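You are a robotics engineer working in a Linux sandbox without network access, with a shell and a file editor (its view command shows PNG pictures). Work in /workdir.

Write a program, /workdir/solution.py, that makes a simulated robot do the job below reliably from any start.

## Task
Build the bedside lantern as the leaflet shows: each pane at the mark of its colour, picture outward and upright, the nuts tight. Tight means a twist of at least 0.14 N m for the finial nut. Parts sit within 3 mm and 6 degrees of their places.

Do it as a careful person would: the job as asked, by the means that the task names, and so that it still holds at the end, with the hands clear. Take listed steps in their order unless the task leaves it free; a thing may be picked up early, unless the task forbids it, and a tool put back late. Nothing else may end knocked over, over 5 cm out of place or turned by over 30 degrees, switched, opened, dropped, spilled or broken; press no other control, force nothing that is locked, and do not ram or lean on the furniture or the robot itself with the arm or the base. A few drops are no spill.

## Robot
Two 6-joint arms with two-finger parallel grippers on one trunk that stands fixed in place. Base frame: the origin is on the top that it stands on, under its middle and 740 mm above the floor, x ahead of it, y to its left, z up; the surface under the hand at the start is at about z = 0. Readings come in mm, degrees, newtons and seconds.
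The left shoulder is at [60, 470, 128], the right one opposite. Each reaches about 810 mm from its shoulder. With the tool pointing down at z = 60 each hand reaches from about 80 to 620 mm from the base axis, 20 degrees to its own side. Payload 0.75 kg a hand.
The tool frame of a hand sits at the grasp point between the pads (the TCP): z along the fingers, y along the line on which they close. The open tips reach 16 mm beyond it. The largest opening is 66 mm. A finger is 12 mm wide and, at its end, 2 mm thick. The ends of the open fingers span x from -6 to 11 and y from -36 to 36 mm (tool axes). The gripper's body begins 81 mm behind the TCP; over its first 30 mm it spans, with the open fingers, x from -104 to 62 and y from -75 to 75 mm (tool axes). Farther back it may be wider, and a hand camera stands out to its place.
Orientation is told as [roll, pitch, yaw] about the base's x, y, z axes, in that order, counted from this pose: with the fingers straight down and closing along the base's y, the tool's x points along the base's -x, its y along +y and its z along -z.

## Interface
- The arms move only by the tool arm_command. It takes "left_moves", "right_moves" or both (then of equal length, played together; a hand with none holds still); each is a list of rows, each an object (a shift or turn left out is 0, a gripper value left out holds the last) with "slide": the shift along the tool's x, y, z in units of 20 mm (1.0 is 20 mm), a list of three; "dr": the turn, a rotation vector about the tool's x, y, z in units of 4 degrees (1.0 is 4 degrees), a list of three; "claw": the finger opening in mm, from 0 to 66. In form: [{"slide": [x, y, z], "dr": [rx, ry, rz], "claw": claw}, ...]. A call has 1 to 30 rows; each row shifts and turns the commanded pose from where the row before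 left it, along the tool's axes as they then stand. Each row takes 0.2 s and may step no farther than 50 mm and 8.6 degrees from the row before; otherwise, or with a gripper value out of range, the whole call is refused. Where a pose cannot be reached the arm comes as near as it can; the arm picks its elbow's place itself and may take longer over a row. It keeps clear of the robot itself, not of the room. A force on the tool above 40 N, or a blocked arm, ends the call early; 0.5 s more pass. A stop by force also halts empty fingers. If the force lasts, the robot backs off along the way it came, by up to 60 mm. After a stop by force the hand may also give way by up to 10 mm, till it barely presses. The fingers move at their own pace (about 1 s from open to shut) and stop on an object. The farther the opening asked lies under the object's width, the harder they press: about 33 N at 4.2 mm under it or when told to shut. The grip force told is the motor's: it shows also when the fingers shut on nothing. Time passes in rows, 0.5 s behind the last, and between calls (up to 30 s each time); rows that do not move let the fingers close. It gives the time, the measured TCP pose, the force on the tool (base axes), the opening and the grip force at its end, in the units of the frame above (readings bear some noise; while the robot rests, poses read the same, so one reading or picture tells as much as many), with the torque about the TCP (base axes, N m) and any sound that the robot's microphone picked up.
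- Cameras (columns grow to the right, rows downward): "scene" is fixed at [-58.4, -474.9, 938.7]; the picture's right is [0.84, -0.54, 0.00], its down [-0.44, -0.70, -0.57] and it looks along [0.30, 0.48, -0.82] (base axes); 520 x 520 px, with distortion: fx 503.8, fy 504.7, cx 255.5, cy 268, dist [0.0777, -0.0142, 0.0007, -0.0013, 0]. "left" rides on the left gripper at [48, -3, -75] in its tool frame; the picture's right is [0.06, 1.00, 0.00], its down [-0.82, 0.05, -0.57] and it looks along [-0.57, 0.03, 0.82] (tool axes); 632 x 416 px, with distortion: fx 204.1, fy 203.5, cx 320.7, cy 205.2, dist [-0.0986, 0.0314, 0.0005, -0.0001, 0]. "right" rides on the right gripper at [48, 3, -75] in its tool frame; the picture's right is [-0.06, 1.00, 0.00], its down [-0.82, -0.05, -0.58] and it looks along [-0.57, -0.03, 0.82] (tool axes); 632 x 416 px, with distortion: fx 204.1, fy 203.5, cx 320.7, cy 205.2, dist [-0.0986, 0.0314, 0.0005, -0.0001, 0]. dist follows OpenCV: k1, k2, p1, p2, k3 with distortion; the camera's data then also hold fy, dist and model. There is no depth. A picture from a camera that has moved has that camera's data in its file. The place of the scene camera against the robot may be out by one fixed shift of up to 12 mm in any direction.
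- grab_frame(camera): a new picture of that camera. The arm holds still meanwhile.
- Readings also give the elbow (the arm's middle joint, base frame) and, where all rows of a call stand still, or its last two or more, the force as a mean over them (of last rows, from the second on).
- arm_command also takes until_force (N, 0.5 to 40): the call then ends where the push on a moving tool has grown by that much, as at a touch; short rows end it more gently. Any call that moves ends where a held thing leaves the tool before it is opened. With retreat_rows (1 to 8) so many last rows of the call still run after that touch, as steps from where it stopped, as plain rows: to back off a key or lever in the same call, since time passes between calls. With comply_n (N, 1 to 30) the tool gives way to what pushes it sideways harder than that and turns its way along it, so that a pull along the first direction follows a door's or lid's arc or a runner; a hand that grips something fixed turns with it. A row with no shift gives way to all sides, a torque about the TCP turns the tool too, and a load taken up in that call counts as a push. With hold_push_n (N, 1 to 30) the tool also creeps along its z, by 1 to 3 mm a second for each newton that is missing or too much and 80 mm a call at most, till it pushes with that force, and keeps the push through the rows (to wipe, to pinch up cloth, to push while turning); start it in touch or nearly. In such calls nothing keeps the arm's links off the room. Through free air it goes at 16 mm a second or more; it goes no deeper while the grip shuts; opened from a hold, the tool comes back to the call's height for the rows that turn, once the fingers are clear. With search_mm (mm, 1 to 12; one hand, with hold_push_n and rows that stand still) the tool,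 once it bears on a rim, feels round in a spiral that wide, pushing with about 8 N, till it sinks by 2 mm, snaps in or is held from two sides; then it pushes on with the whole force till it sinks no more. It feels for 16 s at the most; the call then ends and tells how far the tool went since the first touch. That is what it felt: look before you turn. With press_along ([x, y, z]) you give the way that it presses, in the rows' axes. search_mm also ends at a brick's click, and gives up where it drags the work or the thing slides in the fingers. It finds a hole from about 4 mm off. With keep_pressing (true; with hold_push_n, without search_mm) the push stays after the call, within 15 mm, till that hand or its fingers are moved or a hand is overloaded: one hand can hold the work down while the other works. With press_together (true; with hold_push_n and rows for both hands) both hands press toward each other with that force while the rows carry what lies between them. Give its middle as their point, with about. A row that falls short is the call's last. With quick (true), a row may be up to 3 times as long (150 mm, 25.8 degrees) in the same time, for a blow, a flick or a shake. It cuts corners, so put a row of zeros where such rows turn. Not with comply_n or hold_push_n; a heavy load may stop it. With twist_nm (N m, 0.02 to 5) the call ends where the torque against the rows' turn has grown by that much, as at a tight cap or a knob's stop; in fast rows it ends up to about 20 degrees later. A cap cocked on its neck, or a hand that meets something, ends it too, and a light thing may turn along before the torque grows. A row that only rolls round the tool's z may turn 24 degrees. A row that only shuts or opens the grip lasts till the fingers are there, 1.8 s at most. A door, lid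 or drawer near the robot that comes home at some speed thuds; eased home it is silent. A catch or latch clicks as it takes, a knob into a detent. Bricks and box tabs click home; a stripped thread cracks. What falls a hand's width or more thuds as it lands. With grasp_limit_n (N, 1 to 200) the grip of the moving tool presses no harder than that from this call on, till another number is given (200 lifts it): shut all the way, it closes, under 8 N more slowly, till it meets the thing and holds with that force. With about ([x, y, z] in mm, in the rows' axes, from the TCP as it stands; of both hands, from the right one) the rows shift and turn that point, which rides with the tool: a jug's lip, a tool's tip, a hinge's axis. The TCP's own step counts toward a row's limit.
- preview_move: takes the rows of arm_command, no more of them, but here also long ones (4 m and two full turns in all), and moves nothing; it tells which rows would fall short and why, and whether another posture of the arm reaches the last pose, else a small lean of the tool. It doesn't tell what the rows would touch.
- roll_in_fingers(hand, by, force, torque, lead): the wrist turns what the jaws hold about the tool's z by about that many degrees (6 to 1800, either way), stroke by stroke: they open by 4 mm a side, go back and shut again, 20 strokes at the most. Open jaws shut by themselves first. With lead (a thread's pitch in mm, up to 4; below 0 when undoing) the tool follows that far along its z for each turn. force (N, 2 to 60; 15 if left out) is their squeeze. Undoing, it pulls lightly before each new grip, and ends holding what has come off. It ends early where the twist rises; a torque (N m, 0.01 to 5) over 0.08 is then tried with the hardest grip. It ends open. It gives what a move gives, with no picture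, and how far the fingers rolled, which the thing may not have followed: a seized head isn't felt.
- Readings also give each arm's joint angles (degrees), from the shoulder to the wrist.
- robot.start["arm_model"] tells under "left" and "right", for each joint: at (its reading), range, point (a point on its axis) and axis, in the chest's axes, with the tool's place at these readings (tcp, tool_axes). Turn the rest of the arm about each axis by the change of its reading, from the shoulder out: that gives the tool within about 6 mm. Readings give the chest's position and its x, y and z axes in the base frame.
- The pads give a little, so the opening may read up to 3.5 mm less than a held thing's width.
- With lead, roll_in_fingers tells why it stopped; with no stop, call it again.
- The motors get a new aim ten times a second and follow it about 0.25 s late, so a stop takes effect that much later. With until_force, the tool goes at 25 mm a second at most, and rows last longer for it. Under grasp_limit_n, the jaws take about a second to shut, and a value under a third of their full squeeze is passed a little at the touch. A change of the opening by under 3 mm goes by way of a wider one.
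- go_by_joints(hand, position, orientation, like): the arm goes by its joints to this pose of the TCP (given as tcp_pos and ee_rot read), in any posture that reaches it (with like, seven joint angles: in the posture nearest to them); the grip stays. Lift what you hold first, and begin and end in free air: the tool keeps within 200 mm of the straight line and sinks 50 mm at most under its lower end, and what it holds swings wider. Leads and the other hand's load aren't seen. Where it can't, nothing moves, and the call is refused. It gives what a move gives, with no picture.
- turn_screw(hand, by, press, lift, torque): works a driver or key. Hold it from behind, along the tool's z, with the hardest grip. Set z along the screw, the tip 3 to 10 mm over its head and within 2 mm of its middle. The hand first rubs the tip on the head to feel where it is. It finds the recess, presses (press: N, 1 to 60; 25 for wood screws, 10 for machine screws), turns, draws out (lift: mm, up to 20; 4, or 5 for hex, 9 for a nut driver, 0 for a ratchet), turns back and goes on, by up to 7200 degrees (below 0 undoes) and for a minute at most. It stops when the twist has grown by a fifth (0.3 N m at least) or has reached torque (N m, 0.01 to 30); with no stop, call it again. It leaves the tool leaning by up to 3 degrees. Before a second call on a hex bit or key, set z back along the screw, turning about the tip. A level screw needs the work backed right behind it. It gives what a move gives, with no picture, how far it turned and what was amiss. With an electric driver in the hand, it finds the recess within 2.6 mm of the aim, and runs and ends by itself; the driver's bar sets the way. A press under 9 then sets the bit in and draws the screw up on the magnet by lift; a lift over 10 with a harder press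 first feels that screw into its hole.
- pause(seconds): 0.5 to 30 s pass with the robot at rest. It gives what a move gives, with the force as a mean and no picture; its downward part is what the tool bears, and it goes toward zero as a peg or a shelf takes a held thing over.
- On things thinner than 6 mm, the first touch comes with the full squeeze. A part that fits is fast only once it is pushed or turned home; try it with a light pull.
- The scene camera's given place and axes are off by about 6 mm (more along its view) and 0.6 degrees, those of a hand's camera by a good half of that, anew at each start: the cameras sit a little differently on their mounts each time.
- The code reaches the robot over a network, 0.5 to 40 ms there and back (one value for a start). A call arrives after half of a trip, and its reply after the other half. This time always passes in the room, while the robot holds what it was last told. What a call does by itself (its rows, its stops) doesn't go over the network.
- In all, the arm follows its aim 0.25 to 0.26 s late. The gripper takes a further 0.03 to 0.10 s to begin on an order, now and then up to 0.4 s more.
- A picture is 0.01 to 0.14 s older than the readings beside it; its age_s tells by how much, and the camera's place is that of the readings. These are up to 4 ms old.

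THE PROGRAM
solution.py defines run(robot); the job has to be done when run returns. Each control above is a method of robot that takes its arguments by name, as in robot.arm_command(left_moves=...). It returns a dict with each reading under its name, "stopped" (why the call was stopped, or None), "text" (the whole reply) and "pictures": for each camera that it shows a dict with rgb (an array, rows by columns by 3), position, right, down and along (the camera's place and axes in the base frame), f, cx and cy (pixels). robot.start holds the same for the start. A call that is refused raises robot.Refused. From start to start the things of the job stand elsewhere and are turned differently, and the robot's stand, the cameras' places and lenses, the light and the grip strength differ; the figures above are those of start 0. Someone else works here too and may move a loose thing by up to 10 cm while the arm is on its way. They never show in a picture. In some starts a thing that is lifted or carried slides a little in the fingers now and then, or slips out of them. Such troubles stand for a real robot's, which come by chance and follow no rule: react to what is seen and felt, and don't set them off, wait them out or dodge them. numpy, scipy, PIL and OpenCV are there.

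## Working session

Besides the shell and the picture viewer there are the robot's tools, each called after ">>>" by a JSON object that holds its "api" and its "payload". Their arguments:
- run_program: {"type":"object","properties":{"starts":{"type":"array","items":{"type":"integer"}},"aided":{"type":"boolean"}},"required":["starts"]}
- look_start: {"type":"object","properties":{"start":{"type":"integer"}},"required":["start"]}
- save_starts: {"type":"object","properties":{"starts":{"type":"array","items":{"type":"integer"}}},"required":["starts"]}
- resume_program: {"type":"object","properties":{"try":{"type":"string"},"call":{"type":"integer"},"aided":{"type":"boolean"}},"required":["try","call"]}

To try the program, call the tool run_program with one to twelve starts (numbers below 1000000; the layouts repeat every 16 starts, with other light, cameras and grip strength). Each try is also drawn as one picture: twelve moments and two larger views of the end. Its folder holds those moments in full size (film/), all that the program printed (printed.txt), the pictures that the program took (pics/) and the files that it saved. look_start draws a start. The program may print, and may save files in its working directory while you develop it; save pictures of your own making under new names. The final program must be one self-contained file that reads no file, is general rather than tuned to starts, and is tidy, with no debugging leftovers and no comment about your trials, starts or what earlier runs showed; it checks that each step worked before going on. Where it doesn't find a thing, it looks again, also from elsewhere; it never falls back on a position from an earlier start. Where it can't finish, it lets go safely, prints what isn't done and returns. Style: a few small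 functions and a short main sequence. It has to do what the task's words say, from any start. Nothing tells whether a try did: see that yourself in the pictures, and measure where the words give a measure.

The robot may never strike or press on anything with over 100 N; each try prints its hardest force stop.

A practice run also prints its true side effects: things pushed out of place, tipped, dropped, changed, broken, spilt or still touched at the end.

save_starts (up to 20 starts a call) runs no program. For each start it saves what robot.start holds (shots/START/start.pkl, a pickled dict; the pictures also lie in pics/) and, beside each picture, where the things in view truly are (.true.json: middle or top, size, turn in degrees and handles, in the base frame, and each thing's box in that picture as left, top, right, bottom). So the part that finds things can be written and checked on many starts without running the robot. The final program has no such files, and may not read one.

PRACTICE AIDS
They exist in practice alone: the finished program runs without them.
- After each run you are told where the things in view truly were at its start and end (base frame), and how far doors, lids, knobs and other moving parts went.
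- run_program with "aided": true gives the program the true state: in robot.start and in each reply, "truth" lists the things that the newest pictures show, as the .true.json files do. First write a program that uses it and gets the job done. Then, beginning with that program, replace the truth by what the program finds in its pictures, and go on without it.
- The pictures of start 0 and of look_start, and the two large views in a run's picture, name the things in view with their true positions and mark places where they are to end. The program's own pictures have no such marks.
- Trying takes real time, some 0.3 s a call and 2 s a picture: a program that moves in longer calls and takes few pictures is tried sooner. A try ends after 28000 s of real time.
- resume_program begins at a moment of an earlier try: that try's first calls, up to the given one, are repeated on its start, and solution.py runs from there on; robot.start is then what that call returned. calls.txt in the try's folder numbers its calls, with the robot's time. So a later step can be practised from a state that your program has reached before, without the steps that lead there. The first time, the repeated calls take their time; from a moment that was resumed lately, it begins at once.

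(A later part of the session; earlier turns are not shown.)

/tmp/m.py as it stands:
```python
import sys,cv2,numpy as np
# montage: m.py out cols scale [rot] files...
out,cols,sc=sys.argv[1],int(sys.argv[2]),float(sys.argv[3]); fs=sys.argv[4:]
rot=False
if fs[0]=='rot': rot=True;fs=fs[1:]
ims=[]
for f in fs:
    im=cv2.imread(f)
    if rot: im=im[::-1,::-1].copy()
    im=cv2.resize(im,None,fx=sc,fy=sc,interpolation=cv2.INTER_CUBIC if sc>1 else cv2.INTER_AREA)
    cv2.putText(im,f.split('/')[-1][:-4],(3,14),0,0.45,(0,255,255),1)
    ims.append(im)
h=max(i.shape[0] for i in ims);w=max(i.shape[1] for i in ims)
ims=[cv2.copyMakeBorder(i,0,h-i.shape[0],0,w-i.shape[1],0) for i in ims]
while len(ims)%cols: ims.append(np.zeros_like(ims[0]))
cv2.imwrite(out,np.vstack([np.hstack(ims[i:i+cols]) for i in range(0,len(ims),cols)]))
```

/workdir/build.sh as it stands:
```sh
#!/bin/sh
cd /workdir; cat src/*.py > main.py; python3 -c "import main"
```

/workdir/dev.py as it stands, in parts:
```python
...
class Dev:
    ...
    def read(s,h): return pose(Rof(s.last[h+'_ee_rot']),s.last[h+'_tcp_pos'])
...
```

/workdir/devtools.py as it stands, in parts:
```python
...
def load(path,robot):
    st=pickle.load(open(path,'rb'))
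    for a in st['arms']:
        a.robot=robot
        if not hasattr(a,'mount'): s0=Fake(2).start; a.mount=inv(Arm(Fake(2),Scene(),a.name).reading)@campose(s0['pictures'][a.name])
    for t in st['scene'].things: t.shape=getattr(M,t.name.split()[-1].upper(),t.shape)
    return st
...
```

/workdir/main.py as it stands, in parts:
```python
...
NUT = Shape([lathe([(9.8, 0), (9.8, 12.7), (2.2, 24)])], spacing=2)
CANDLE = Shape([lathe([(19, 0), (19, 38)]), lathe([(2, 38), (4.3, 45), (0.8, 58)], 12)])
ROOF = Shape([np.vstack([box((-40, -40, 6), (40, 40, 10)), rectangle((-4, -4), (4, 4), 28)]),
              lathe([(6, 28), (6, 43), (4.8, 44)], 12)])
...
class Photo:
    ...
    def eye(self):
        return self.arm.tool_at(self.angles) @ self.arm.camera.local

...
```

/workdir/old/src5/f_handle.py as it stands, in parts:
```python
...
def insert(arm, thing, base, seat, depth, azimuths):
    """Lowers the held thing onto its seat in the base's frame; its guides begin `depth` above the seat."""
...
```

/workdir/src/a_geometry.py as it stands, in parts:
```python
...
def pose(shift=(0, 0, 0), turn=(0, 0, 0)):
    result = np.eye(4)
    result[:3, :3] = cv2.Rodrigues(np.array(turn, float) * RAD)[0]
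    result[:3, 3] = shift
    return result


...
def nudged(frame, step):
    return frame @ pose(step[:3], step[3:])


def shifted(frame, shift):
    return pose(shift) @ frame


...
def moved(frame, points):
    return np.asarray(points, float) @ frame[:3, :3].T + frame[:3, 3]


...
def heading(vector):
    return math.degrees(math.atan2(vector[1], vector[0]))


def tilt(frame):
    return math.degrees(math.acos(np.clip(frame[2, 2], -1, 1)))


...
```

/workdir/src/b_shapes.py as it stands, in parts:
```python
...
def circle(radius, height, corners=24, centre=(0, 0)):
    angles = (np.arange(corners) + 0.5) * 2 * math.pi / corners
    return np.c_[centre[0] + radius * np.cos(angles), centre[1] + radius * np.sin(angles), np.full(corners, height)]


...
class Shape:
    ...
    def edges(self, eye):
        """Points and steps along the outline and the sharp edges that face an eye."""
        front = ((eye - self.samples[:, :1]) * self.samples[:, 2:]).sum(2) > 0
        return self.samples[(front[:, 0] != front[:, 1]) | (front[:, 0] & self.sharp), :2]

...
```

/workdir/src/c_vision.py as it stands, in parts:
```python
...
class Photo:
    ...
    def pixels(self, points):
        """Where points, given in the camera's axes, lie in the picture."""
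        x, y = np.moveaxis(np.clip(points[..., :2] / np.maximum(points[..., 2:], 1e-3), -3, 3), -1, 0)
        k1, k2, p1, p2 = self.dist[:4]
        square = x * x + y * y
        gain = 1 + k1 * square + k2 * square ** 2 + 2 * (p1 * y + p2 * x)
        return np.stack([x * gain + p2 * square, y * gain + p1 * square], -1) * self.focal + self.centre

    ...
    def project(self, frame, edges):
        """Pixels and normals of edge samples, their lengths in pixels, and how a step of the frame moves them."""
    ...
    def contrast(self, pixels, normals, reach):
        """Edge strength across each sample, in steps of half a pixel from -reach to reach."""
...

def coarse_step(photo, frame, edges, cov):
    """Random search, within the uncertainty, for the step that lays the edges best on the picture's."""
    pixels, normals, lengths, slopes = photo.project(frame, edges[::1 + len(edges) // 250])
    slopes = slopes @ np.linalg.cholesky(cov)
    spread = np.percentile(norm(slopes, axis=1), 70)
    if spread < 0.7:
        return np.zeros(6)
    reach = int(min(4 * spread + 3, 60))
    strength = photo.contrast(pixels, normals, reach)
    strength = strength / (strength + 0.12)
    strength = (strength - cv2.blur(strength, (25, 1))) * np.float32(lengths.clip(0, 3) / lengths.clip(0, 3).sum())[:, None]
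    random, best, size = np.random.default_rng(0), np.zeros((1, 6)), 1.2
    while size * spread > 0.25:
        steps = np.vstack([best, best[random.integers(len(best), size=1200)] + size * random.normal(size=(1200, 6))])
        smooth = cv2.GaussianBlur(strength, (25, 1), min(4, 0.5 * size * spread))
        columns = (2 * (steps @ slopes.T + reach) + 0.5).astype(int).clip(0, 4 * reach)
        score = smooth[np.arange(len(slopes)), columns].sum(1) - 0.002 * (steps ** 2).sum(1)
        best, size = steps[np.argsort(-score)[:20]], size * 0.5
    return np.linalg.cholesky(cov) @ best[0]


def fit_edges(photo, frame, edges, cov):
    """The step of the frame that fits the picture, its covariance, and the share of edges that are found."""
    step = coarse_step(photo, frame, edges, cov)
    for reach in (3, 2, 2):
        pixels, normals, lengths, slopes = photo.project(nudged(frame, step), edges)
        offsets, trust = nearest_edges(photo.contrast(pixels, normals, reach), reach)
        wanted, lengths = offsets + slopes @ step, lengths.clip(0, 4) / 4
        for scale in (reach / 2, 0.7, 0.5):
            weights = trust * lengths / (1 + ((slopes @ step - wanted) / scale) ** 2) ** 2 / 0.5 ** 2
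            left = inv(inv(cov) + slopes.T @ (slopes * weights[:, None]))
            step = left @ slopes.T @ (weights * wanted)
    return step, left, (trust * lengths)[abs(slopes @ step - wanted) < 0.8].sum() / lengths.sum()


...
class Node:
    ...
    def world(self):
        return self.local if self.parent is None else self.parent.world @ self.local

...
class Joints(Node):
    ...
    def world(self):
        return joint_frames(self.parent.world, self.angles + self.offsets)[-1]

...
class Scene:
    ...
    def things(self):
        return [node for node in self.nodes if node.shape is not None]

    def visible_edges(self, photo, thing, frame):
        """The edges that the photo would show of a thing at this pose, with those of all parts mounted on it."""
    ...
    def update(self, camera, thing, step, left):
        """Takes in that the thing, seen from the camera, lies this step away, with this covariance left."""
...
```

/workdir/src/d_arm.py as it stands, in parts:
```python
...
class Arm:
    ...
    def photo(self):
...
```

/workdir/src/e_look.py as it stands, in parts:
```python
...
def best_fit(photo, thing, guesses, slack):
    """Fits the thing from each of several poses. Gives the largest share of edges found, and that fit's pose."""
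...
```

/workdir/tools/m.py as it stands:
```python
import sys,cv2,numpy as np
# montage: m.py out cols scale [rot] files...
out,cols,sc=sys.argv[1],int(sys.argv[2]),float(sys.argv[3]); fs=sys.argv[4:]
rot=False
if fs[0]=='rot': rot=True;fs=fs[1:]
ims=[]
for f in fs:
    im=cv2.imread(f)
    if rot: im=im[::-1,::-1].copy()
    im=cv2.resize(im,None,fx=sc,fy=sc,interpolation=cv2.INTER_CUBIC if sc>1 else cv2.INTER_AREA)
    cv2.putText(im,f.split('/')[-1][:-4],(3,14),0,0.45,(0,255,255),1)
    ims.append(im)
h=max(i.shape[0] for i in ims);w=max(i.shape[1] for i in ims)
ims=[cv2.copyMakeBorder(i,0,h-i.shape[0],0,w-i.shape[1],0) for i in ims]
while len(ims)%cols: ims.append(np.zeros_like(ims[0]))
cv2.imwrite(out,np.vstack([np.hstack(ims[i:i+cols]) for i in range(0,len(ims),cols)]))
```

>>> {"api": "run_program", "payload": {"starts": [33,34,36,42,44,45,47,39], "aided": true}}

```text
start 33: the program ran to its end; ended at 139 s after 85 calls; force stops 0; side effects: none; picture: runs/036_start33/film.png
truly, at the start (base frame, mm): lantern base middle [325.0, 200.0, 86.0], turned -90.0 degrees; battery candle middle [315.0, -246.0, 29.0], turned 33.0 degrees; corner post middle [225.0, 340.0, 69.0], turned -90.0 degrees; corner post middle [225.0, 406.0, 69.0], turned -90.0 degrees; corner post middle [225.0, 472.0, 69.0], turned -90.0 degrees; corner post middle [225.0, 538.0, 69.0], turned -90.0 degrees; lantern pane middle [443.0, 505.0, 67.0], turned -90.0 degrees; lantern pane middle [323.0, 370.0, 67.0], turned -90.0 degrees; lantern pane middle [323.0, 505.0, 67.0], turned -90.0 degrees; lantern pane middle [443.0, 370.0, 67.0], turned -90.0 degrees; top frame middle [410.0, -5.0, 25.0], turned -90.0 degrees; lantern roof middle [103.0, 168.0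, 22.0], turned -52.0 degrees; finial nut middle [301.0, 30.0, 21.0], turned 74.0 degrees; finial nut middle [353.0, -135.0, 21.0], turned 90.0 degrees; finial nut middle [408.0, -117.0, 21.0], turned 10.0 degrees; finial nut middle [542.0, -50.0, 8.0], turned -76.0 degrees
truly, at the end (base frame, mm): lantern base middle [325.0, 200.0, 86.0], turned -90.0 degrees; battery candle middle [315.0, -246.0, 29.0], turned 33.0 degrees; corner post middle [225.0, 340.0, 69.0], turned -90.0 degrees; corner post middle [225.0, 406.0, 69.0], turned -90.0 degrees; corner post middle [225.0, 472.0, 69.0], turned -90.0 degrees; corner post middle [225.0, 538.0, 69.0], turned -90.0 degrees; lantern pane middle [443.0, 505.0, 67.0], turned -90.0 degrees; lantern pane middle [323.0, 370.0, 67.0], turned -90.0 degrees; lantern pane middle [323.0, 505.0, 67.0], turned -90.0 degrees; lantern pane middle [443.0, 370.0, 67.0], turned -90.0 degrees; top frame middle [410.0, -5.0, 25.0], turned -90.0 degrees; lantern roof middle [103.0, 168.0, 22.0], turned -52.0 degrees; finial nut middle [301.0, 30.0, 21.0], turned 74.0 degrees; finial nut middle [353.0, -135.0, 21.0], turned 90.0 degrees; finial nut middle [408.0, -117.0, 21.0], turned 10.0 degrees; finial nut middle [542.0, -50.0, 8.0], turned -76.0 degrees
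saved close at call 85

start 34: the program ran to its end; ended at 137 s after 84 calls; force stops 0; side effects: none; picture: runs/036_start34/film.png
truly, at the start (base frame, mm): lantern base middle [261.0, 15.0, 86.0], turned -180.0 degrees; battery candle middle [130.0, -212.0, 19.0], turned -87.0 degrees; corner post middle [225.0, 190.0, 69.0], turned -90.0 degrees; corner post middle [225.0, 256.0, 69.0], turned -90.0 degrees; corner post middle [225.0, 322.0, 69.0], turned -90.0 degrees; corner post middle [225.0, 388.0, 69.0], turned -90.0 degrees; lantern pane middle [443.0, 355.0, 67.0], turned -90.0 degrees; lantern pane middle [325.0, 220.0, 67.0], turned -90.0 degrees; lantern pane middle [323.0, 355.0, 67.0], turned -90.0 degrees; lantern pane middle [443.0, 220.0, 67.0], turned -90.0 degrees; top frame middle [410.0, -155.0, 25.0], turned -90.0 degrees; lantern roof middle [399.0, -357.0, 28.0], turned -93.0 degrees; finial nut middle [229.0, -255.0, 21.0], turned -77.0 degrees; finial nut middle [297.0, -249.0, 21.0], turned -168.0 degrees; finial nut middle [411.0, -285.0, 21.0], turned 90.0 degrees; finial nut middle [469.0, -285.0, 21.0], turned 90.0 degrees
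truly, at the end (base frame, mm): lantern base middle [261.0, 15.0, 86.0], turned -180.0 degrees; battery candle middle [130.0, -212.0, 19.0], turned -87.0 degrees; corner post middle [225.0, 190.0, 69.0], turned -90.0 degrees; corner post middle [225.0, 256.0, 69.0], turned -90.0 degrees; corner post middle [225.0, 322.0, 69.0], turned -90.0 degrees; corner post middle [225.0, 388.0, 69.0], turned -90.0 degrees; lantern pane middle [443.0, 355.0, 67.0], turned -90.0 degrees; lantern pane middle [325.0, 220.0, 67.0], turned -90.0 degrees; lantern pane middle [323.0, 355.0, 67.0], turned -90.0 degrees; lantern pane middle [443.0, 220.0, 67.0], turned -90.0 degrees; top frame middle [410.0, -155.0, 25.0], turned -90.0 degrees; lantern roof middle [399.0, -357.0, 28.0], turned -93.0 degrees; finial nut middle [229.0, -255.0, 21.0], turned -77.0 degrees; finial nut middle [297.0, -249.0, 21.0], turned -168.0 degrees; finial nut middle [411.0, -285.0, 21.0], turned 90.0 degrees; finial nut middle [469.0, -285.0, 21.0], turned 90.0 degrees
saved close at call 84

start 36: the program ran to its end; ended at 137 s after 84 calls; force stops 0; side effects: none; picture: runs/036_start36/film.png
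truly, at the start (base frame, mm): lantern base middle [325.0, 0.0, 86.0], turned -90.0 degrees; battery candle middle [133.0, 72.0, 19.0], turned -96.0 degrees; corner post middle [225.0, 140.0, 69.0], turned -90.0 degrees; corner post middle [225.0, 206.0, 69.0], turned -90.0 degrees; corner post middle [225.0, 272.0, 69.0], turned -90.0 degrees; corner post middle [225.0, 338.0, 69.0], turned -90.0 degrees; lantern pane middle [443.0, 305.0, 67.0], turned -90.0 degrees; lantern pane middle [323.0, 170.0, 67.0], turned -90.0 degrees; lantern pane middle [323.0, 305.0, 67.0], turned -90.0 degrees; lantern pane middle [443.0, 170.0, 67.0], turned -90.0 degrees; top frame middle [410.0, -205.0, 25.0], turned -90.0 degrees; lantern roof middle [147.0, -217.0, 27.0], turned -177.0 degrees; finial nut middle [203.0, -369.0, 21.0], turned -92.0 degrees; finial nut middle [325.0, -311.0, 21.0], turned -91.0 degrees; finial nut middle [391.0, -382.0, 21.0], turned -77.0 degrees; finial nut middle [499.0, -416.0, 8.0], turned -44.0 degrees
truly, at the end (base frame, mm): lantern base middle [325.0, 0.0, 86.0], turned -90.0 degrees; battery candle middle [133.0, 72.0, 19.0], turned -96.0 degrees; corner post middle [225.0, 140.0, 69.0], turned -90.0 degrees; corner post middle [225.0, 206.0, 69.0], turned -90.0 degrees; corner post middle [225.0, 272.0, 69.0], turned -90.0 degrees; corner post middle [225.0, 338.0, 69.0], turned -90.0 degrees; lantern pane middle [443.0, 305.0, 67.0], turned -90.0 degrees; lantern pane middle [323.0, 170.0, 67.0], turned -90.0 degrees; lantern pane middle [323.0, 305.0, 67.0], turned -90.0 degrees; lantern pane middle [443.0, 170.0, 67.0], turned -90.0 degrees; top frame middle [410.0, -205.0, 25.0], turned -90.0 degrees; lantern roof middle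 [147.0, -217.0, 27.0], turned -177.0 degrees; finial nut middle [203.0, -369.0, 21.0], turned -92.0 degrees; finial nut middle [325.0, -311.0, 21.0], turned -91.0 degrees; finial nut middle [391.0, -382.0, 21.0], turned -77.0 degrees; finial nut middle [499.0, -416.0, 8.0], turned -44.0 degrees
saved close at call 84

start 42: the program ran to its end; ended at 138 s after 84 calls; force stops 0; side effects: none; picture: runs/036_start42/film.png
truly, at the start (base frame, mm): lantern base middle [381.0, -13.0, 86.0], turned 72.0 degrees; battery candle middle [154.0, -48.0, 33.0], turned 116.0 degrees; corner post middle [225.0, 140.0, 69.0], turned -90.0 degrees; corner post middle [225.0, 206.0, 69.0], turned -90.0 degrees; corner post middle [225.0, 272.0, 69.0], turned -90.0 degrees; corner post middle [225.0, 338.0, 69.0], turned -90.0 degrees; lantern pane middle [443.0, 305.0, 67.0], turned -90.0 degrees; lantern pane middle [325.0, 170.0, 67.0], turned -90.0 degrees; lantern pane middle [323.0, 305.0, 67.0], turned -90.0 degrees; lantern pane middle [443.0, 170.0, 67.0], turned -90.0 degrees; top frame middle [410.0, -205.0, 25.0], turned -90.0 degrees; lantern roof middle [205.0, -317.0, 31.0], turned 150.0 degrees; finial nut middle [335.0, -331.0, 21.0], turned 67.0 degrees; finial nut middle [379.0, -380.0, 21.0], turned -180.0 degrees; finial nut middle [482.0, -336.0, 21.0], turned 45.0 degrees; finial nut middle [498.0, -384.0, 21.0], turned -85.0 degrees
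truly, at the end (base frame, mm): lantern base middle [381.0, -13.0, 86.0], turned 72.0 degrees; battery candle middle [154.0, -48.0, 33.0], turned 116.0 degrees; corner post middle [225.0, 140.0, 69.0], turned -90.0 degrees; corner post middle [225.0, 206.0, 69.0], turned -90.0 degrees; corner post middle [225.0, 272.0, 69.0], turned -90.0 degrees; corner post middle [225.0, 338.0, 69.0], turned -90.0 degrees; lantern pane middle [443.0, 305.0, 67.0], turned -90.0 degrees; lantern pane middle [325.0, 170.0, 67.0], turned -90.0 degrees; lantern pane middle [323.0, 305.0, 67.0], turned -90.0 degrees; lantern pane middle [443.0, 170.0, 67.0], turned -90.0 degrees; top frame middle [410.0, -205.0, 25.0], turned -90.0 degrees; lantern roof middle [205.0, -317.0, 31.0], turned 150.0 degrees; finial nut middle [335.0, -331.0, 21.0], turned 67.0 degrees; finial nut middle [379.0, -380.0, 21.0], turned -180.0 degrees; finial nut middle [482.0, -336.0, 21.0], turned 45.0 degrees; finial nut middle [498.0, -384.0, 21.0], turned -85.0 degrees
saved close at call 84

start 44: the program ran to its end; ended at 142 s after 84 calls; force stops 0; side effects: none; picture: runs/036_start44/film.png
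truly, at the start (base frame, mm): lantern base middle [225.0, 0.0, 86.0], turned -90.0 degrees; corner post middle [125.0, 140.0, 69.0], turned -90.0 degrees; corner post middle [125.0, 206.0, 69.0], turned -90.0 degrees; corner post middle [125.0, 272.0, 69.0], turned -90.0 degrees; corner post middle [125.0, 338.0, 69.0], turned -90.0 degrees; lantern pane middle [343.0, 305.0, 67.0], turned -90.0 degrees; lantern pane middle [223.0, 170.0, 67.0], turned -90.0 degrees; lantern pane middle [223.0, 305.0, 67.0], turned -90.0 degrees; lantern pane middle [343.0, 170.0, 67.0], turned -90.0 degrees; top frame middle [310.0, -205.0, 25.0], turned -90.0 degrees; lantern roof middle [512.0, -374.0, 22.0], turned 154.0 degrees; finial nut middle [192.0, -375.0, 21.0], turned 10.0 degrees; finial nut middle [259.0, -314.0, 21.0], turned -45.0 degrees; finial nut middle [353.0, -340.0, 21.0], turned 169.0 degrees; finial nut middle [437.0, -286.0, 12.0], turned -140.0 degrees; lantern leaflet middle [527.0, 0.0, 133.0], turned -90.0 degrees
truly, at the end (base frame, mm): lantern base middle [225.0, 0.0, 86.0], turned -90.0 degrees; battery candle middle [28.0, 65.0, 19.0], turned 92.0 degrees; corner post middle [125.0, 140.0, 69.0], turned -90.0 degrees; corner post middle [125.0, 206.0, 69.0], turned -90.0 degrees; corner post middle [125.0, 272.0, 69.0], turned -90.0 degrees; corner post middle [125.0, 338.0, 69.0], turned -90.0 degrees; lantern pane middle [343.0, 305.0, 67.0], turned -90.0 degrees; lantern pane middle [223.0, 170.0, 67.0], turned -90.0 degrees; lantern pane middle [223.0, 305.0, 67.0], turned -90.0 degrees; lantern pane middle [343.0, 170.0, 67.0], turned -90.0 degrees; top frame middle [310.0, -205.0, 25.0], turned -90.0 degrees; lantern roof middle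 [512.0, -374.0, 22.0], turned 154.0 degrees; finial nut middle [192.0, -375.0, 21.0], turned 10.0 degrees; finial nut middle [259.0, -314.0, 21.0], turned -45.0 degrees; finial nut middle [353.0, -340.0, 21.0], turned 169.0 degrees; finial nut middle [437.0, -286.0, 12.0], turned -140.0 degrees
saved close at call 84

start 45: the program ran to its end; ended at 134 s after 84 calls; force stops 0; side effects: none; picture: runs/036_start45/film.png
truly, at the start (base frame, mm): lantern base middle [173.0, -7.0, 84.0], turned 69.0 degrees; battery candle middle [411.0, -52.0, 38.0], turned -98.0 degrees; corner post middle [225.0, 140.0, 69.0], turned -90.0 degrees; corner post middle [225.0, 206.0, 69.0], turned -90.0 degrees; corner post middle [225.0, 272.0, 69.0], turned -90.0 degrees; corner post middle [225.0, 338.0, 69.0], turned -90.0 degrees; lantern pane middle [443.0, 305.0, 67.0], turned -90.0 degrees; lantern pane middle [325.0, 170.0, 67.0], turned -90.0 degrees; lantern pane middle [323.0, 305.0, 67.0], turned -90.0 degrees; lantern pane middle [443.0, 170.0, 67.0], turned -90.0 degrees; top frame middle [410.0, -205.0, 25.0], turned -90.0 degrees; lantern roof middle [271.0, -422.0, 27.0], turned -94.0 degrees; finial nut middle [295.0, -288.0, 21.0], turned 106.0 degrees; finial nut middle [379.0, -365.0, 21.0], turned -84.0 degrees; finial nut middle [542.0, -278.0, 8.0], turned -36.0 degrees; finial nut middle [596.0, -282.0, 12.0], turned 84.0 degrees
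truly, at the end (base frame, mm): lantern base middle [173.0, -7.0, 84.0], turned 69.0 degrees; battery candle middle [411.0, -52.0, 38.0], turned -98.0 degrees; corner post middle [225.0, 140.0, 69.0], turned -90.0 degrees; corner post middle [225.0, 206.0, 69.0], turned -90.0 degrees; corner post middle [225.0, 272.0, 69.0], turned -90.0 degrees; corner post middle [225.0, 338.0, 69.0], turned -90.0 degrees; lantern pane middle [443.0, 305.0, 67.0], turned -90.0 degrees; lantern pane middle [325.0, 170.0, 67.0], turned -90.0 degrees; lantern pane middle [323.0, 305.0, 67.0], turned -90.0 degrees; lantern pane middle [443.0, 170.0, 67.0], turned -90.0 degrees; top frame middle [410.0, -205.0, 25.0], turned -90.0 degrees; lantern roof middle [271.0, -422.0, 27.0], turned -94.0 degrees; finial nut middle [295.0, -288.0, 21.0], turned 106.0 degrees; finial nut middle [379.0, -365.0, 21.0], turned -84.0 degrees; finial nut middle [542.0, -278.0, 8.0], turned -36.0 degrees; finial nut middle [596.0, -282.0, 12.0], turned 84.0 degrees
saved close at call 84

start 47: the program ran to its end; ended at 139 s after 84 calls; force stops 0; side effects: none; picture: runs/036_start47/film.png
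truly, at the start (base frame, mm): lantern base middle [194.0, 8.0, 85.0], turned -65.0 degrees; battery candle middle [364.0, -2.0, 38.0], turned 96.0 degrees; corner post middle [225.0, 140.0, 69.0], turned -90.0 degrees; corner post middle [225.0, 206.0, 69.0], turned -90.0 degrees; corner post middle [225.0, 272.0, 69.0], turned -90.0 degrees; corner post middle [225.0, 338.0, 69.0], turned -90.0 degrees; lantern pane middle [443.0, 305.0, 67.0], turned -90.0 degrees; lantern pane middle [325.0, 170.0, 67.0], turned -90.0 degrees; lantern pane middle [323.0, 305.0, 67.0], turned -90.0 degrees; lantern pane middle [443.0, 170.0, 67.0], turned -90.0 degrees; top frame middle [410.0, -205.0, 25.0], turned -90.0 degrees; lantern roof middle [420.0, -429.0, 27.0], turned 159.0 degrees; finial nut middle [273.0, -352.0, 21.0], turned 178.0 degrees; finial nut middle [312.0, -389.0, 21.0], turned -42.0 degrees; finial nut middle [384.0, -317.0, 21.0], turned 110.0 degrees; finial nut middle [500.0, -375.0, 21.0], turned 159.0 degrees
truly, at the end (base frame, mm): lantern base middle [194.0, 8.0, 85.0], turned -65.0 degrees; battery candle middle [364.0, -2.0, 38.0], turned 96.0 degrees; corner post middle [225.0, 140.0, 69.0], turned -90.0 degrees; corner post middle [225.0, 206.0, 69.0], turned -90.0 degrees; corner post middle [225.0, 272.0, 69.0], turned -90.0 degrees; corner post middle [225.0, 338.0, 69.0], turned -90.0 degrees; lantern pane middle [443.0, 305.0, 67.0], turned -90.0 degrees; lantern pane middle [325.0, 170.0, 67.0], turned -90.0 degrees; lantern pane middle [323.0, 305.0, 67.0], turned -90.0 degrees; lantern pane middle [443.0, 170.0, 67.0], turned -90.0 degrees; top frame middle [410.0, -205.0, 25.0], turned -90.0 degrees; lantern roof middle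 [367.0, -508.0, 22.0], turned 161.0 degrees; finial nut middle [273.0, -352.0, 21.0], turned 178.0 degrees; finial nut middle [312.0, -389.0, 21.0], turned -42.0 degrees; finial nut middle [384.0, -317.0, 21.0], turned 110.0 degrees; finial nut middle [500.0, -375.0, 21.0], turned 159.0 degrees
saved close at call 84

start 39: the program ran to its end; ended at 137 s after 84 calls; force stops 0; side effects: none; picture: runs/036_start39/film.png
truly, at the start (base frame, mm): lantern base middle [244.0, -11.0, 86.0], turned -78.0 degrees; battery candle middle [305.0, -451.0, 29.0], turned -153.0 degrees; corner post middle [125.0, 140.0, 69.0], turned -90.0 degrees; corner post middle [125.0, 206.0, 69.0], turned -90.0 degrees; corner post middle [125.0, 272.0, 69.0], turned -90.0 degrees; corner post middle [125.0, 338.0, 69.0], turned -90.0 degrees; lantern pane middle [343.0, 305.0, 67.0], turned -90.0 degrees; lantern pane middle [225.0, 170.0, 67.0], turned -90.0 degrees; lantern pane middle [223.0, 305.0, 67.0], turned -90.0 degrees; lantern pane middle [343.0, 170.0, 67.0], turned -90.0 degrees; top frame middle [310.0, -205.0, 25.0], turned -90.0 degrees; lantern roof middle [18.0, -128.0, 22.0], turned -159.0 degrees; finial nut middle [149.0, -351.0, 21.0], turned 11.0 degrees; finial nut middle [254.0, -372.0, 21.0], turned -67.0 degrees; finial nut middle [311.0, -335.0, 21.0], turned 90.0 degrees; finial nut middle [506.0, -262.0, 12.0], turned 16.0 degrees
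truly, at the end (base frame, mm): lantern base middle [244.0, -11.0, 86.0], turned -78.0 degrees; battery candle middle [305.0, -451.0, 29.0], turned -153.0 degrees; corner post middle [125.0, 140.0, 69.0], turned -90.0 degrees; corner post middle [125.0, 206.0, 69.0], turned -90.0 degrees; corner post middle [125.0, 272.0, 69.0], turned -90.0 degrees; corner post middle [125.0, 338.0, 69.0], turned -90.0 degrees; lantern pane middle [343.0, 305.0, 67.0], turned -90.0 degrees; lantern pane middle [225.0, 170.0, 67.0], turned -90.0 degrees; lantern pane middle [223.0, 305.0, 67.0], turned -90.0 degrees; lantern pane middle [343.0, 170.0, 67.0], turned -90.0 degrees; top frame middle [310.0, -205.0, 25.0], turned -90.0 degrees; lantern roof middle [18.0, -128.0, 22.0], turned -159.0 degrees; finial nut middle [149.0, -351.0, 21.0], turned 11.0 degrees; finial nut middle [254.0, -372.0, 21.0], turned -67.0 degrees; finial nut middle [311.0, -335.0, 21.0], turned 90.0 degrees; finial nut middle [506.0, -262.0, 12.0], turned 16.0 degrees
saved close at call 84
```

```bash
cd /workdir && cat runs/036_start{33,44,47}/log.txt; cat > tools/cl.py <<'E'
import sys; sys.path[:0]=['/workdir','/workdir/tools']
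from devtools import *
import io
with contextlib.redirect_stdout(io.StringIO()): from layouts import things
def close(i):
    st=pickle.load(open(glob.glob(f'/workdir/runs/03[67]_start{i}/close.pkl')[0],'rb')); sc=st['scene']
    for t in sc.things: t.shape=getattr(M,t.name.split()[-1].upper())
    T=things(i%16)
    if i%16==12: T.append(dict(name='battery candle',centre=[28,65,19],tilt=90,yaw=92,foot_top_z=[0,38]))
    if i==47:
        for t in T:
            if t['name']=='lantern roof': t.update(centre=[367,-508,22],tilt=0,yaw=161)
    st['T']=T; return st
def crop(p,c,size,out=130,things=()):
    u=p.pixels(moved(inv(p.eye),c)); s=size*204/norm(c-p.eye[:3,3])*1.15; k=out/(2*s)
    A=np.array([[-k,0,out/2+k*u[0]],[0,-k,out/2+k*u[1]]]); im=cv2.warpAffine((255*(p.rgb/255.)**.8).astype(np.uint8)[...,::-1],A,(out,out),flags=cv2.INTER_CUBIC)
    for t in things:
        E=t.scene.visible_edges(p,t,t.world)
        for v in p.pixels(moved(inv(p.eye)@t.world,E[:,0])): cv2.circle(im,tuple(np.int32((A@np.r_[v,1])*16)),8,(0,255,0),-1,cv2.LINE_AA,4)
    return im
def sheet(rows,name):
    w=max(map(len,rows)); cv2.imwrite(name,np.vstack([np.hstack(r+[0*r[0]]*(w-len(r))) for r in rows]))
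if __name__=='__main__':
    rows=[]
    for i in map(int,sys.argv[1:]):
        st=close(i); r=[]
        for t,Q in zip(st['loose'],st['close']):
            r+=[crop(p,moved(t.world,t.shape.middle),t.shape.radius*1.4+5,100) for p in Q]+[np.zeros((100,100,3),np.uint8)]*(3-len(Q))
        rows.append(r)
    sheet(rows,'/tmp/s.png')
E
export OMP_NUM_THREADS=1; python tools/cl.py 33 34 36 39 42 44 45 47
```

```text
True [('green pane', '[-20 305]', 89), ('blue pane', '[100 170]', 205), ('red pane', '[99 304]', 19), ('yellow pane', '[-20 170]', 46)] 12.612996266
roof [108 169 25] left 3 89.4 13.052686856
candle [324 -239 29] right 3 99.4 13.367926022
nut [306 34 21] left 3 109.1 13.8034807
nut [360 -131 21] right 3 121.3 14.211410149
nut [414 -113 21] right 3 130.3 14.499513333
nut [543 -41 12] right 3 139.2 14.766265866
True [('green pane', '[-20 305]', 92), ('blue pane', '[99 170]', 209), ('red pane', '[100 305]', 17), ('yellow pane', '[-20 170]', 46)] 12.856312794
roof [510 -371 25] right 3 90.5 13.192651708000001
candle [39 64 29] left 3 105.0 14.407807131
nut [351 -341 21] right 3 114.2 14.827462375000001
nut [432 -284 12] right 3 123.6 15.160886201
nut [189 -374 21] right 3 132.4 15.423895428
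nut [255 -317 21] right 3 142.3 15.793092846
True [('green pane', '[-20 305]', 107), ('blue pane', '[101 170]', 206), ('red pane', '[100 305]', 19), ('yellow pane', '[-20 170]', 49)] 12.979460147000001
roof [420 -431 25] right 3 90.0 13.290099522
candle [363 -2 38] right 3 100.5 13.698952251000001
nut [498 -374 21] right 3 110.8 14.026801427
nut [381 -317 21] right 3 119.8 14.403707518000001
nut [270 -353 21] right 3 129.4 14.805264634
nut [309 -389 12] right 3 139.0 15.124750157000001
```

View /tmp/s.png

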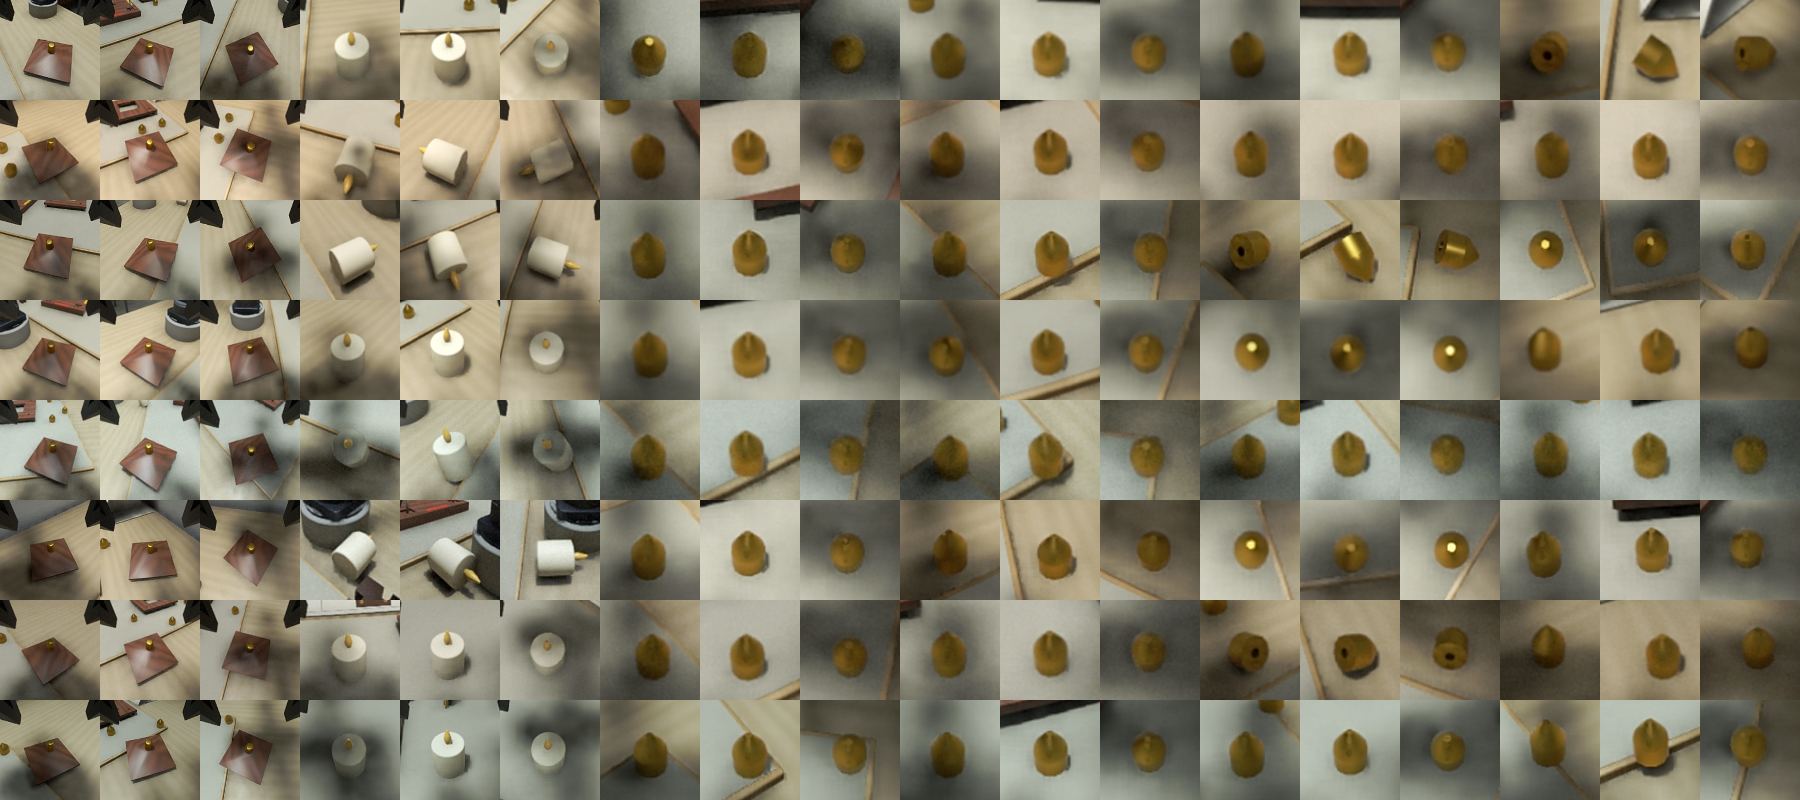

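```bash
cd /workdir && python - <<'E'
p='src/c_vision.py'; s=open(p).read()
old=s[s.index("def coarse_step("):s.index("    strength = strength / (strength + 0.12)")]
new='''def coarse_step(views, cov):
    """Random search, within the uncertainty, for the step that lays the edges best on those in the photos."""
    projected = [photo.project(frame, edges[::1 + len(edges) * len(views) // 250]) for photo, frame, edges in views]
    _, _, lengths, slopes = map(np.concatenate, zip(*projected))
    slopes = slopes @ np.linalg.cholesky(cov)
    spread = np.percentile(norm(slopes, axis=1), 70)
    if spread < 0.7:
        return np.zeros(6)
    reach = int(min(4 * spread + 3, 60))
    strength = np.vstack([view[0].contrast(pixels, normals, reach) for view, (pixels, normals, _, _) in zip(views, projected)])
'''
s=s.replace(old,new).replace("step = coarse_step(photo, frame, edges, cov)","step = coarse_step([(photo, frame, edges)], cov)")
open(p,'w').write(s)
p='src/e_look.py'; s=open(p).read()
s+='''def joint_fit(photos, thing, frame, slack):
    """Fits the thing to several photos at once. Gives the mean share of edges found, and the pose."""
    for share in (1, 0.6, 0.3):
        views = [(photo, inv(photo.eye) @ frame, thing.scene.visible_edges(photo, thing, frame)) for photo in photos]
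        views = [view for view in views if len(view[2]) >= 12]
        if len(views) < 2:
            return 0, frame
        frame = nudged(frame, coarse_step(views, np.diag(np.square(slack) * share ** 2)))
    return np.mean([best_fit(view[0], thing, [frame], (0.6, 0.6, 0.6, 0.3, 0.3, 0.3))[0] for view in views]), frame


def lying(height, lean, middle):
    return [pose(height * Z, yaw * Z) @ pose(turn=lean * Y) @ pose(-middle * Z) for yaw in range(0, 360, 20)]


LEVEL, ASKEW = (3, 3, 3, 0.3, 0.3, 6), (5, 5, 5, 7, 7, 6)
STANDING = {CANDLE: [pose()], NUT: [pose()], ROOF: [pose(turn=yaw * Z) for yaw in range(0, 90, 15)]}
FALLEN = {CANDLE: lying(19, 90, 20), NUT: lying(10, 116, 9), ROOF: []}


'''
open(p,'w').write(s)
E
./build.sh; cat > /tmp/t6.py <<'E'
import sys; sys.path.insert(0,'/workdir/tools')
from cl import *
N={'roof':'lantern roof','candle':'battery candle','nut':'finial nut'}
rows=[]
for i in map(int,sys.argv[1:]):
    st=close(i); r=[]; sc=st['scene']
    for t,Q in zip(st['loose'],st['close']):
        t0=time.time(); tr=min((x for x in st['T'] if x['name']==N[t.name]),key=lambda x:norm(t.world[:2,3]-x['centre'][:2]))
        at=pose(t.world[:3,3]); o=f"{i} {t.name:6s} tilt {tr['tilt']:3.0f} yaw {tr['yaw']:4.0f}:"; best=[]
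        for G,sl in ((STANDING,LEVEL),(STANDING,ASKEW),(FALLEN,ASKEW)):
            F=sorted((joint_fit(Q,t,at@g,sl) for g in G[t.shape]),key=lambda f:-f[0])
            if F:
                s,f=F[0]; o+=f" | {s:.2f} t{tilt(f):3.0f} h{heading(f[:3,2]):4.0f} {f1(moved(f,t.shape.middle)-tr['centre'],0)}"; best.append((s+(.05 if sl is LEVEL else 0),f))
                if G is FALLEN: o+=' next %.2f'%max([x[0] for x in F if x[1][:3,2]@f[:3,2]<.85]+[0])
        o+=' false %.2f'%max(joint_fit(Q,t,shifted(at,d)@g,ASKEW)[0] for d in ((45,0,0),(0,-45,0),(-30,30,0)) for g in (STANDING[t.shape]+FALLEN[t.shape])[:3])
        print(o,'%.1fs'%(time.time()-t0),flush=True)
        t.local=max(best,key=lambda b:b[0])[1]
        r+=[crop(p,moved(t.world,t.shape.middle),t.shape.radius*1.2+3,100,[t]) for p in Q]
    rows.append(r)
sheet(rows,f'/tmp/s{sys.argv[1]}.png')
E
export OMP_NUM_THREADS=1; python /tmp/t6.py 33 34 36 39 > /tmp/o1 & python /tmp/t6.py 42 44 45 47 > /tmp/o2; wait; cat /tmp/o1 /tmp/o2; python tools/m.py /tmp/s.png 1 1 /tmp/s33.png /tmp/s42.png
```

```text
33 roof   tilt   0 yaw  -52: | 0.69 t  0 h   3 [4 3 2] | 0.70 t  1 h 140 [4 3 1] false 0.25 1.8s
33 candle tilt   0 yaw   33: | 0.79 t  0 h-155 [8 5 1] | 0.76 t  0 h -79 [8 5 1] | 0.32 t 97 h  80 [14 13 -13] next 0.29 false 0.18 2.0s
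33 nut    tilt   0 yaw   74: | 0.88 t  0 h -14 [6 4 0] | 0.90 t  1 h  42 [6 4 0] | 0.50 t127 h   6 [9 6 -8] next 0.49 false 0.32 1.8s
33 nut    tilt   0 yaw   90: | 0.78 t  0 h-172 [7 5 0] | 0.79 t  4 h-177 [6 5 0] | 0.47 t139 h  89 [6 9 -8] next 0.43 false 0.15 1.8s
33 nut    tilt   0 yaw   10: | 0.76 t  0 h 152 [6 5 -0] | 0.75 t  3 h 176 [6 5 0] | 0.52 t132 h  88 [6 11 -7] next 0.46 false 0.16 1.9s
33 nut    tilt 116 yaw  -76: | 0.39 t  0 h  43 [3 10 -1] | 0.46 t  5 h 112 [3 11 -1] | 0.89 t117 h -27 [6 6 -1] next 0.55 false 0.24 2.0s
34 roof   tilt  11 yaw  -93: | 0.41 t  0 h-104 [-0 -3 -5] | 0.64 t 12 h -90 [-1 -3 5] false 0.15 1.7s
34 candle tilt  90 yaw  -87: | 0.16 t  0 h  -6 [7 6 7] | 0.21 t 15 h  -4 [8 0 14] | 0.62 t 91 h-178 [-2 -1 -1] next 0.54 false 0.21 2.0s
34 nut    tilt   0 yaw   90: | 0.78 t  0 h-143 [-0 -3 1] | 0.83 t  1 h 179 [-1 -3 1] | 0.45 t112 h 165 [-4 -3 -7] next 0.44 false 0.86 1.7s
34 nut    tilt   0 yaw   90: | 0.82 t  0 h  91 [-0 -3 1] | 0.83 t  2 h-178 [-0 -3 1] | 0.47 t113 h  79 [0 2 -5] next 0.46 false 0.19 1.8s
34 nut    tilt   0 yaw  -77: | 0.75 t  0 h   3 [-0 -2 0] | 0.76 t  0 h -10 [-1 -2 0] | 0.44 t138 h  87 [-0 2 -9] next 0.42 false 0.27 1.8s
34 nut    tilt   0 yaw -168: | 0.80 t  0 h-167 [-0 -3 1] | 0.85 t  2 h 150 [-0 -3 0] | 0.46 t118 h  97 [-1 2 -6] next 0.45 false 0.25 1.6s
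36 roof   tilt   9 yaw -177: | 0.46 t  0 h 149 [5 4 -1] | 0.63 t  9 h-175 [2 3 3] false 0.21 1.6s
36 candle tilt  90 yaw  -95: | 0.33 t  0 h  75 [9 8 10] | 0.32 t  2 h  -4 [10 8 11] | 0.70 t 90 h 175 [-1 3 -1] next 0.64 false 0.20 2.0s
36 nut    tilt   0 yaw  -91: | 0.85 t  0 h 131 [5 4 1] | 0.84 t  3 h 138 [5 5 1] | 0.50 t113 h  86 [5 9 -6] next 0.48 false 0.08 1.8s
36 nut    tilt   0 yaw  -77: | 0.84 t  0 h -97 [6 5 0] | 0.85 t  1 h  21 [6 5 1] | 0.48 t128 h  22 [11 7 -10] next 0.48 false 0.16 1.7s
36 nut    tilt 116 yaw  -44: | 0.35 t  0 h-136 [7 9 6] | 0.43 t 12 h 147 [6 10 6] | 0.94 t116 h -92 [6 6 1] next 0.53 false 0.14 1.8s
36 nut    tilt   0 yaw  -92: | 0.89 t  0 h-162 [5 3 1] | 0.88 t  1 h 177 [5 3 1] | 0.55 t133 h  24 [11 5 -13] next 0.48 false 0.21 1.7s
39 roof   tilt   0 yaw -159: | 0.64 t  0 h-161 [3 -0 4] | 0.65 t  1 h  99 [3 0 4] false 0.26 1.6s
39 candle tilt   0 yaw -153: | 0.86 t  0 h 113 [3 0 3] | 0.87 t  0 h  30 [3 0 3] | 0.30 t 93 h  58 [13 6 -10] next 0.28 false 0.20 2.0s
39 nut    tilt   0 yaw   90: | 0.78 t  0 h  85 [4 0 1] | 0.73 t  1 h  79 [4 0 1] | 0.46 t114 h  70 [5 5 -5] next 0.45 false 0.13 1.8s
39 nut    tilt   0 yaw  -67: | 0.73 t  0 h 142 [4 0 1] | 0.73 t  4 h 145 [4 1 0] | 0.50 t114 h  77 [4 6 -6] next 0.49 false 0.15 1.8s
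39 nut    tilt   0 yaw   11: | 0.81 t  0 h-111 [3 -0 2] | 0.82 t  1 h-150 [3 -0 2] | 0.45 t 97 h 153 [1 1 -7] next 0.43 false 0.27 1.9s
39 nut    tilt   0 yaw   16: | 0.87 t  0 h 114 [3 0 1] | 0.88 t  1 h-123 [3 0 1] | 0.50 t111 h  19 [9 2 -8] next 0.48 false 0.12 1.9s
42 roof   tilt   0 yaw  150: | 0.59 t  0 h  -3 [1 1 4] | 0.59 t  1 h  13 [1 1 4] false 0.20 1.8s
42 candle tilt  17 yaw  116: | 0.32 t  0 h-105 [-4 2 -3] | 0.75 t 16 h 177 [-3 1 0] | 0.34 t 94 h 147 [-9 7 -12] next 0.32 false 0.26 2.0s
42 nut    tilt   0 yaw -180: | 0.77 t  0 h 165 [1 2 1] | 0.78 t  1 h 140 [1 2 1] | 0.48 t121 h  70 [2 5 -6] next 0.46 false 0.23 1.8s
42 nut    tilt   0 yaw  -85: | 0.91 t  0 h  94 [1 2 1] | 0.89 t  2 h 137 [1 3 1] | 0.49 t117 h -33 [5 -0 -6] next 0.48 false 0.14 1.8s
42 nut    tilt   0 yaw   45: | 0.87 t  0 h 110 [1 2 0] | 0.84 t  1 h  -7 [1 3 0] | 0.51 t124 h  23 [6 5 -12] next 0.49 false 0.22 1.9s
42 nut    tilt   0 yaw   67: | 0.79 t  0 h 151 [1 2 1] | 0.77 t  4 h 118 [1 2 0] | 0.49 t125 h  -4 [6 2 -9] next 0.46 false 0.16 1.9s
44 roof   tilt   0 yaw  154: | 0.68 t  0 h 148 [-2 1 4] | 0.68 t  1 h -42 [-2 1 3] false 0.16 1.7s
44 candle tilt  90 yaw   92: | 0.25 t  0 h 170 [5 7 9] | 0.30 t  6 h 131 [6 7 8] | 0.70 t 90 h-175 [-4 0 -0] next 0.59 false 0.35 1.9s
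44 nut    tilt   0 yaw  169: | 0.91 t  0 h 175 [-3 1 1] | 0.93 t  1 h  98 [-2 1 0] | 0.48 t119 h-146 [-4 -0 -6] next 0.47 false 0.22 1.8s
44 nut    tilt   0 yaw -140: | 0.88 t  0 h  45 [-2 1 -0] | 0.88 t  2 h 178 [-3 1 -0] | 0.49 t128 h  40 [3 5 -13] next 0.45 false 0.36 1.8s
44 nut    tilt   0 yaw   10: | 0.97 t  0 h -87 [-2 1 0] | 0.96 t  1 h-149 [-2 0 0] | 0.58 t130 h  69 [-2 1 -3] next 0.56 false 0.22 1.6s
44 nut    tilt   0 yaw  -45: | 0.77 t  0 h  86 [-2 0 0] | 0.77 t  3 h 133 [-3 1 0] | 0.50 t120 h -10 [2 -1 -7] next 0.47 false 0.14 1.7s
45 roof   tilt   8 yaw  -94: | 0.45 t  1 h-169 [-2 3 0] | 0.63 t  8 h -87 [-3 2 5] false 0.19 1.6s
45 candle tilt   0 yaw  -98: | 0.83 t  0 h  32 [-6 3 0] | 0.83 t  0 h 106 [-6 3 0] | 0.30 t 91 h  92 [-7 14 -11] next 0.27 false 0.26 2.0s
45 nut    tilt   0 yaw  -84: | 0.86 t  0 h  14 [-3 3 0] | 0.84 t  1 h  94 [-3 3 0] | 0.47 t141 h  51 [-1 7 -8] next 0.46 false 0.15 1.8s
45 nut    tilt   0 yaw  106: | 0.85 t  0 h 123 [-4 2 1] | 0.84 t  2 h  85 [-4 2 0] | 0.48 t124 h   3 [2 2 -8] next 0.46 false 0.19 1.8s
45 nut    tilt 116 yaw  -36: | 0.42 t  0 h  15 [-9 3 6] | 0.44 t  1 h 143 [-9 3 6] | 0.89 t117 h  13 [-4 4 -1] next 0.51 false 0.91 1.8s
45 nut    tilt   0 yaw   84: | 0.91 t  0 h-129 [-4 4 -1] | 0.90 t  2 h-134 [-4 4 -1] | 0.46 t122 h -27 [-1 3 -7] next 0.44 false 0.11 1.8s
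47 roof   tilt   0 yaw  161: | 0.48 t  0 h-101 [51 81 6] | 0.63 t  7 h -88 [51 80 10] false 0.22 1.7s
47 candle tilt   0 yaw   96: | 0.87 t  0 h 120 [-3 1 1] | 0.86 t  0 h  18 [-4 1 1] | 0.35 t 91 h 116 [-8 10 -9] next 0.28 false 0.11 2.0s
47 nut    tilt   0 yaw  159: | 0.91 t  0 h 179 [-2 1 1] | 0.92 t  0 h -95 [-2 1 1] | 0.53 t132 h -37 [1 -2 -6] next 0.51 false 0.07 1.9s
47 nut    tilt   0 yaw  110: | 0.87 t  0 h-136 [-2 1 1] | 0.82 t  4 h 148 [-2 1 0] | 0.47 t117 h -24 [2 -1 -7] next 0.47 false 0.50 2.0s
47 nut    tilt   0 yaw  178: | 0.90 t  0 h-177 [-3 1 1] | 0.91 t  0 h  75 [-2 1 1] | 0.48 t126 h -15 [2 0 -6] next 0.47 false 0.19 2.1s
47 nut    tilt   0 yaw  -42: | 0.82 t  0 h -45 [-2 1 1] | 0.83 t  1 h  76 [-2 1 0] | 0.48 t129 h -16 [3 0 -10] next 0.48 false 0.81 2.0s
```

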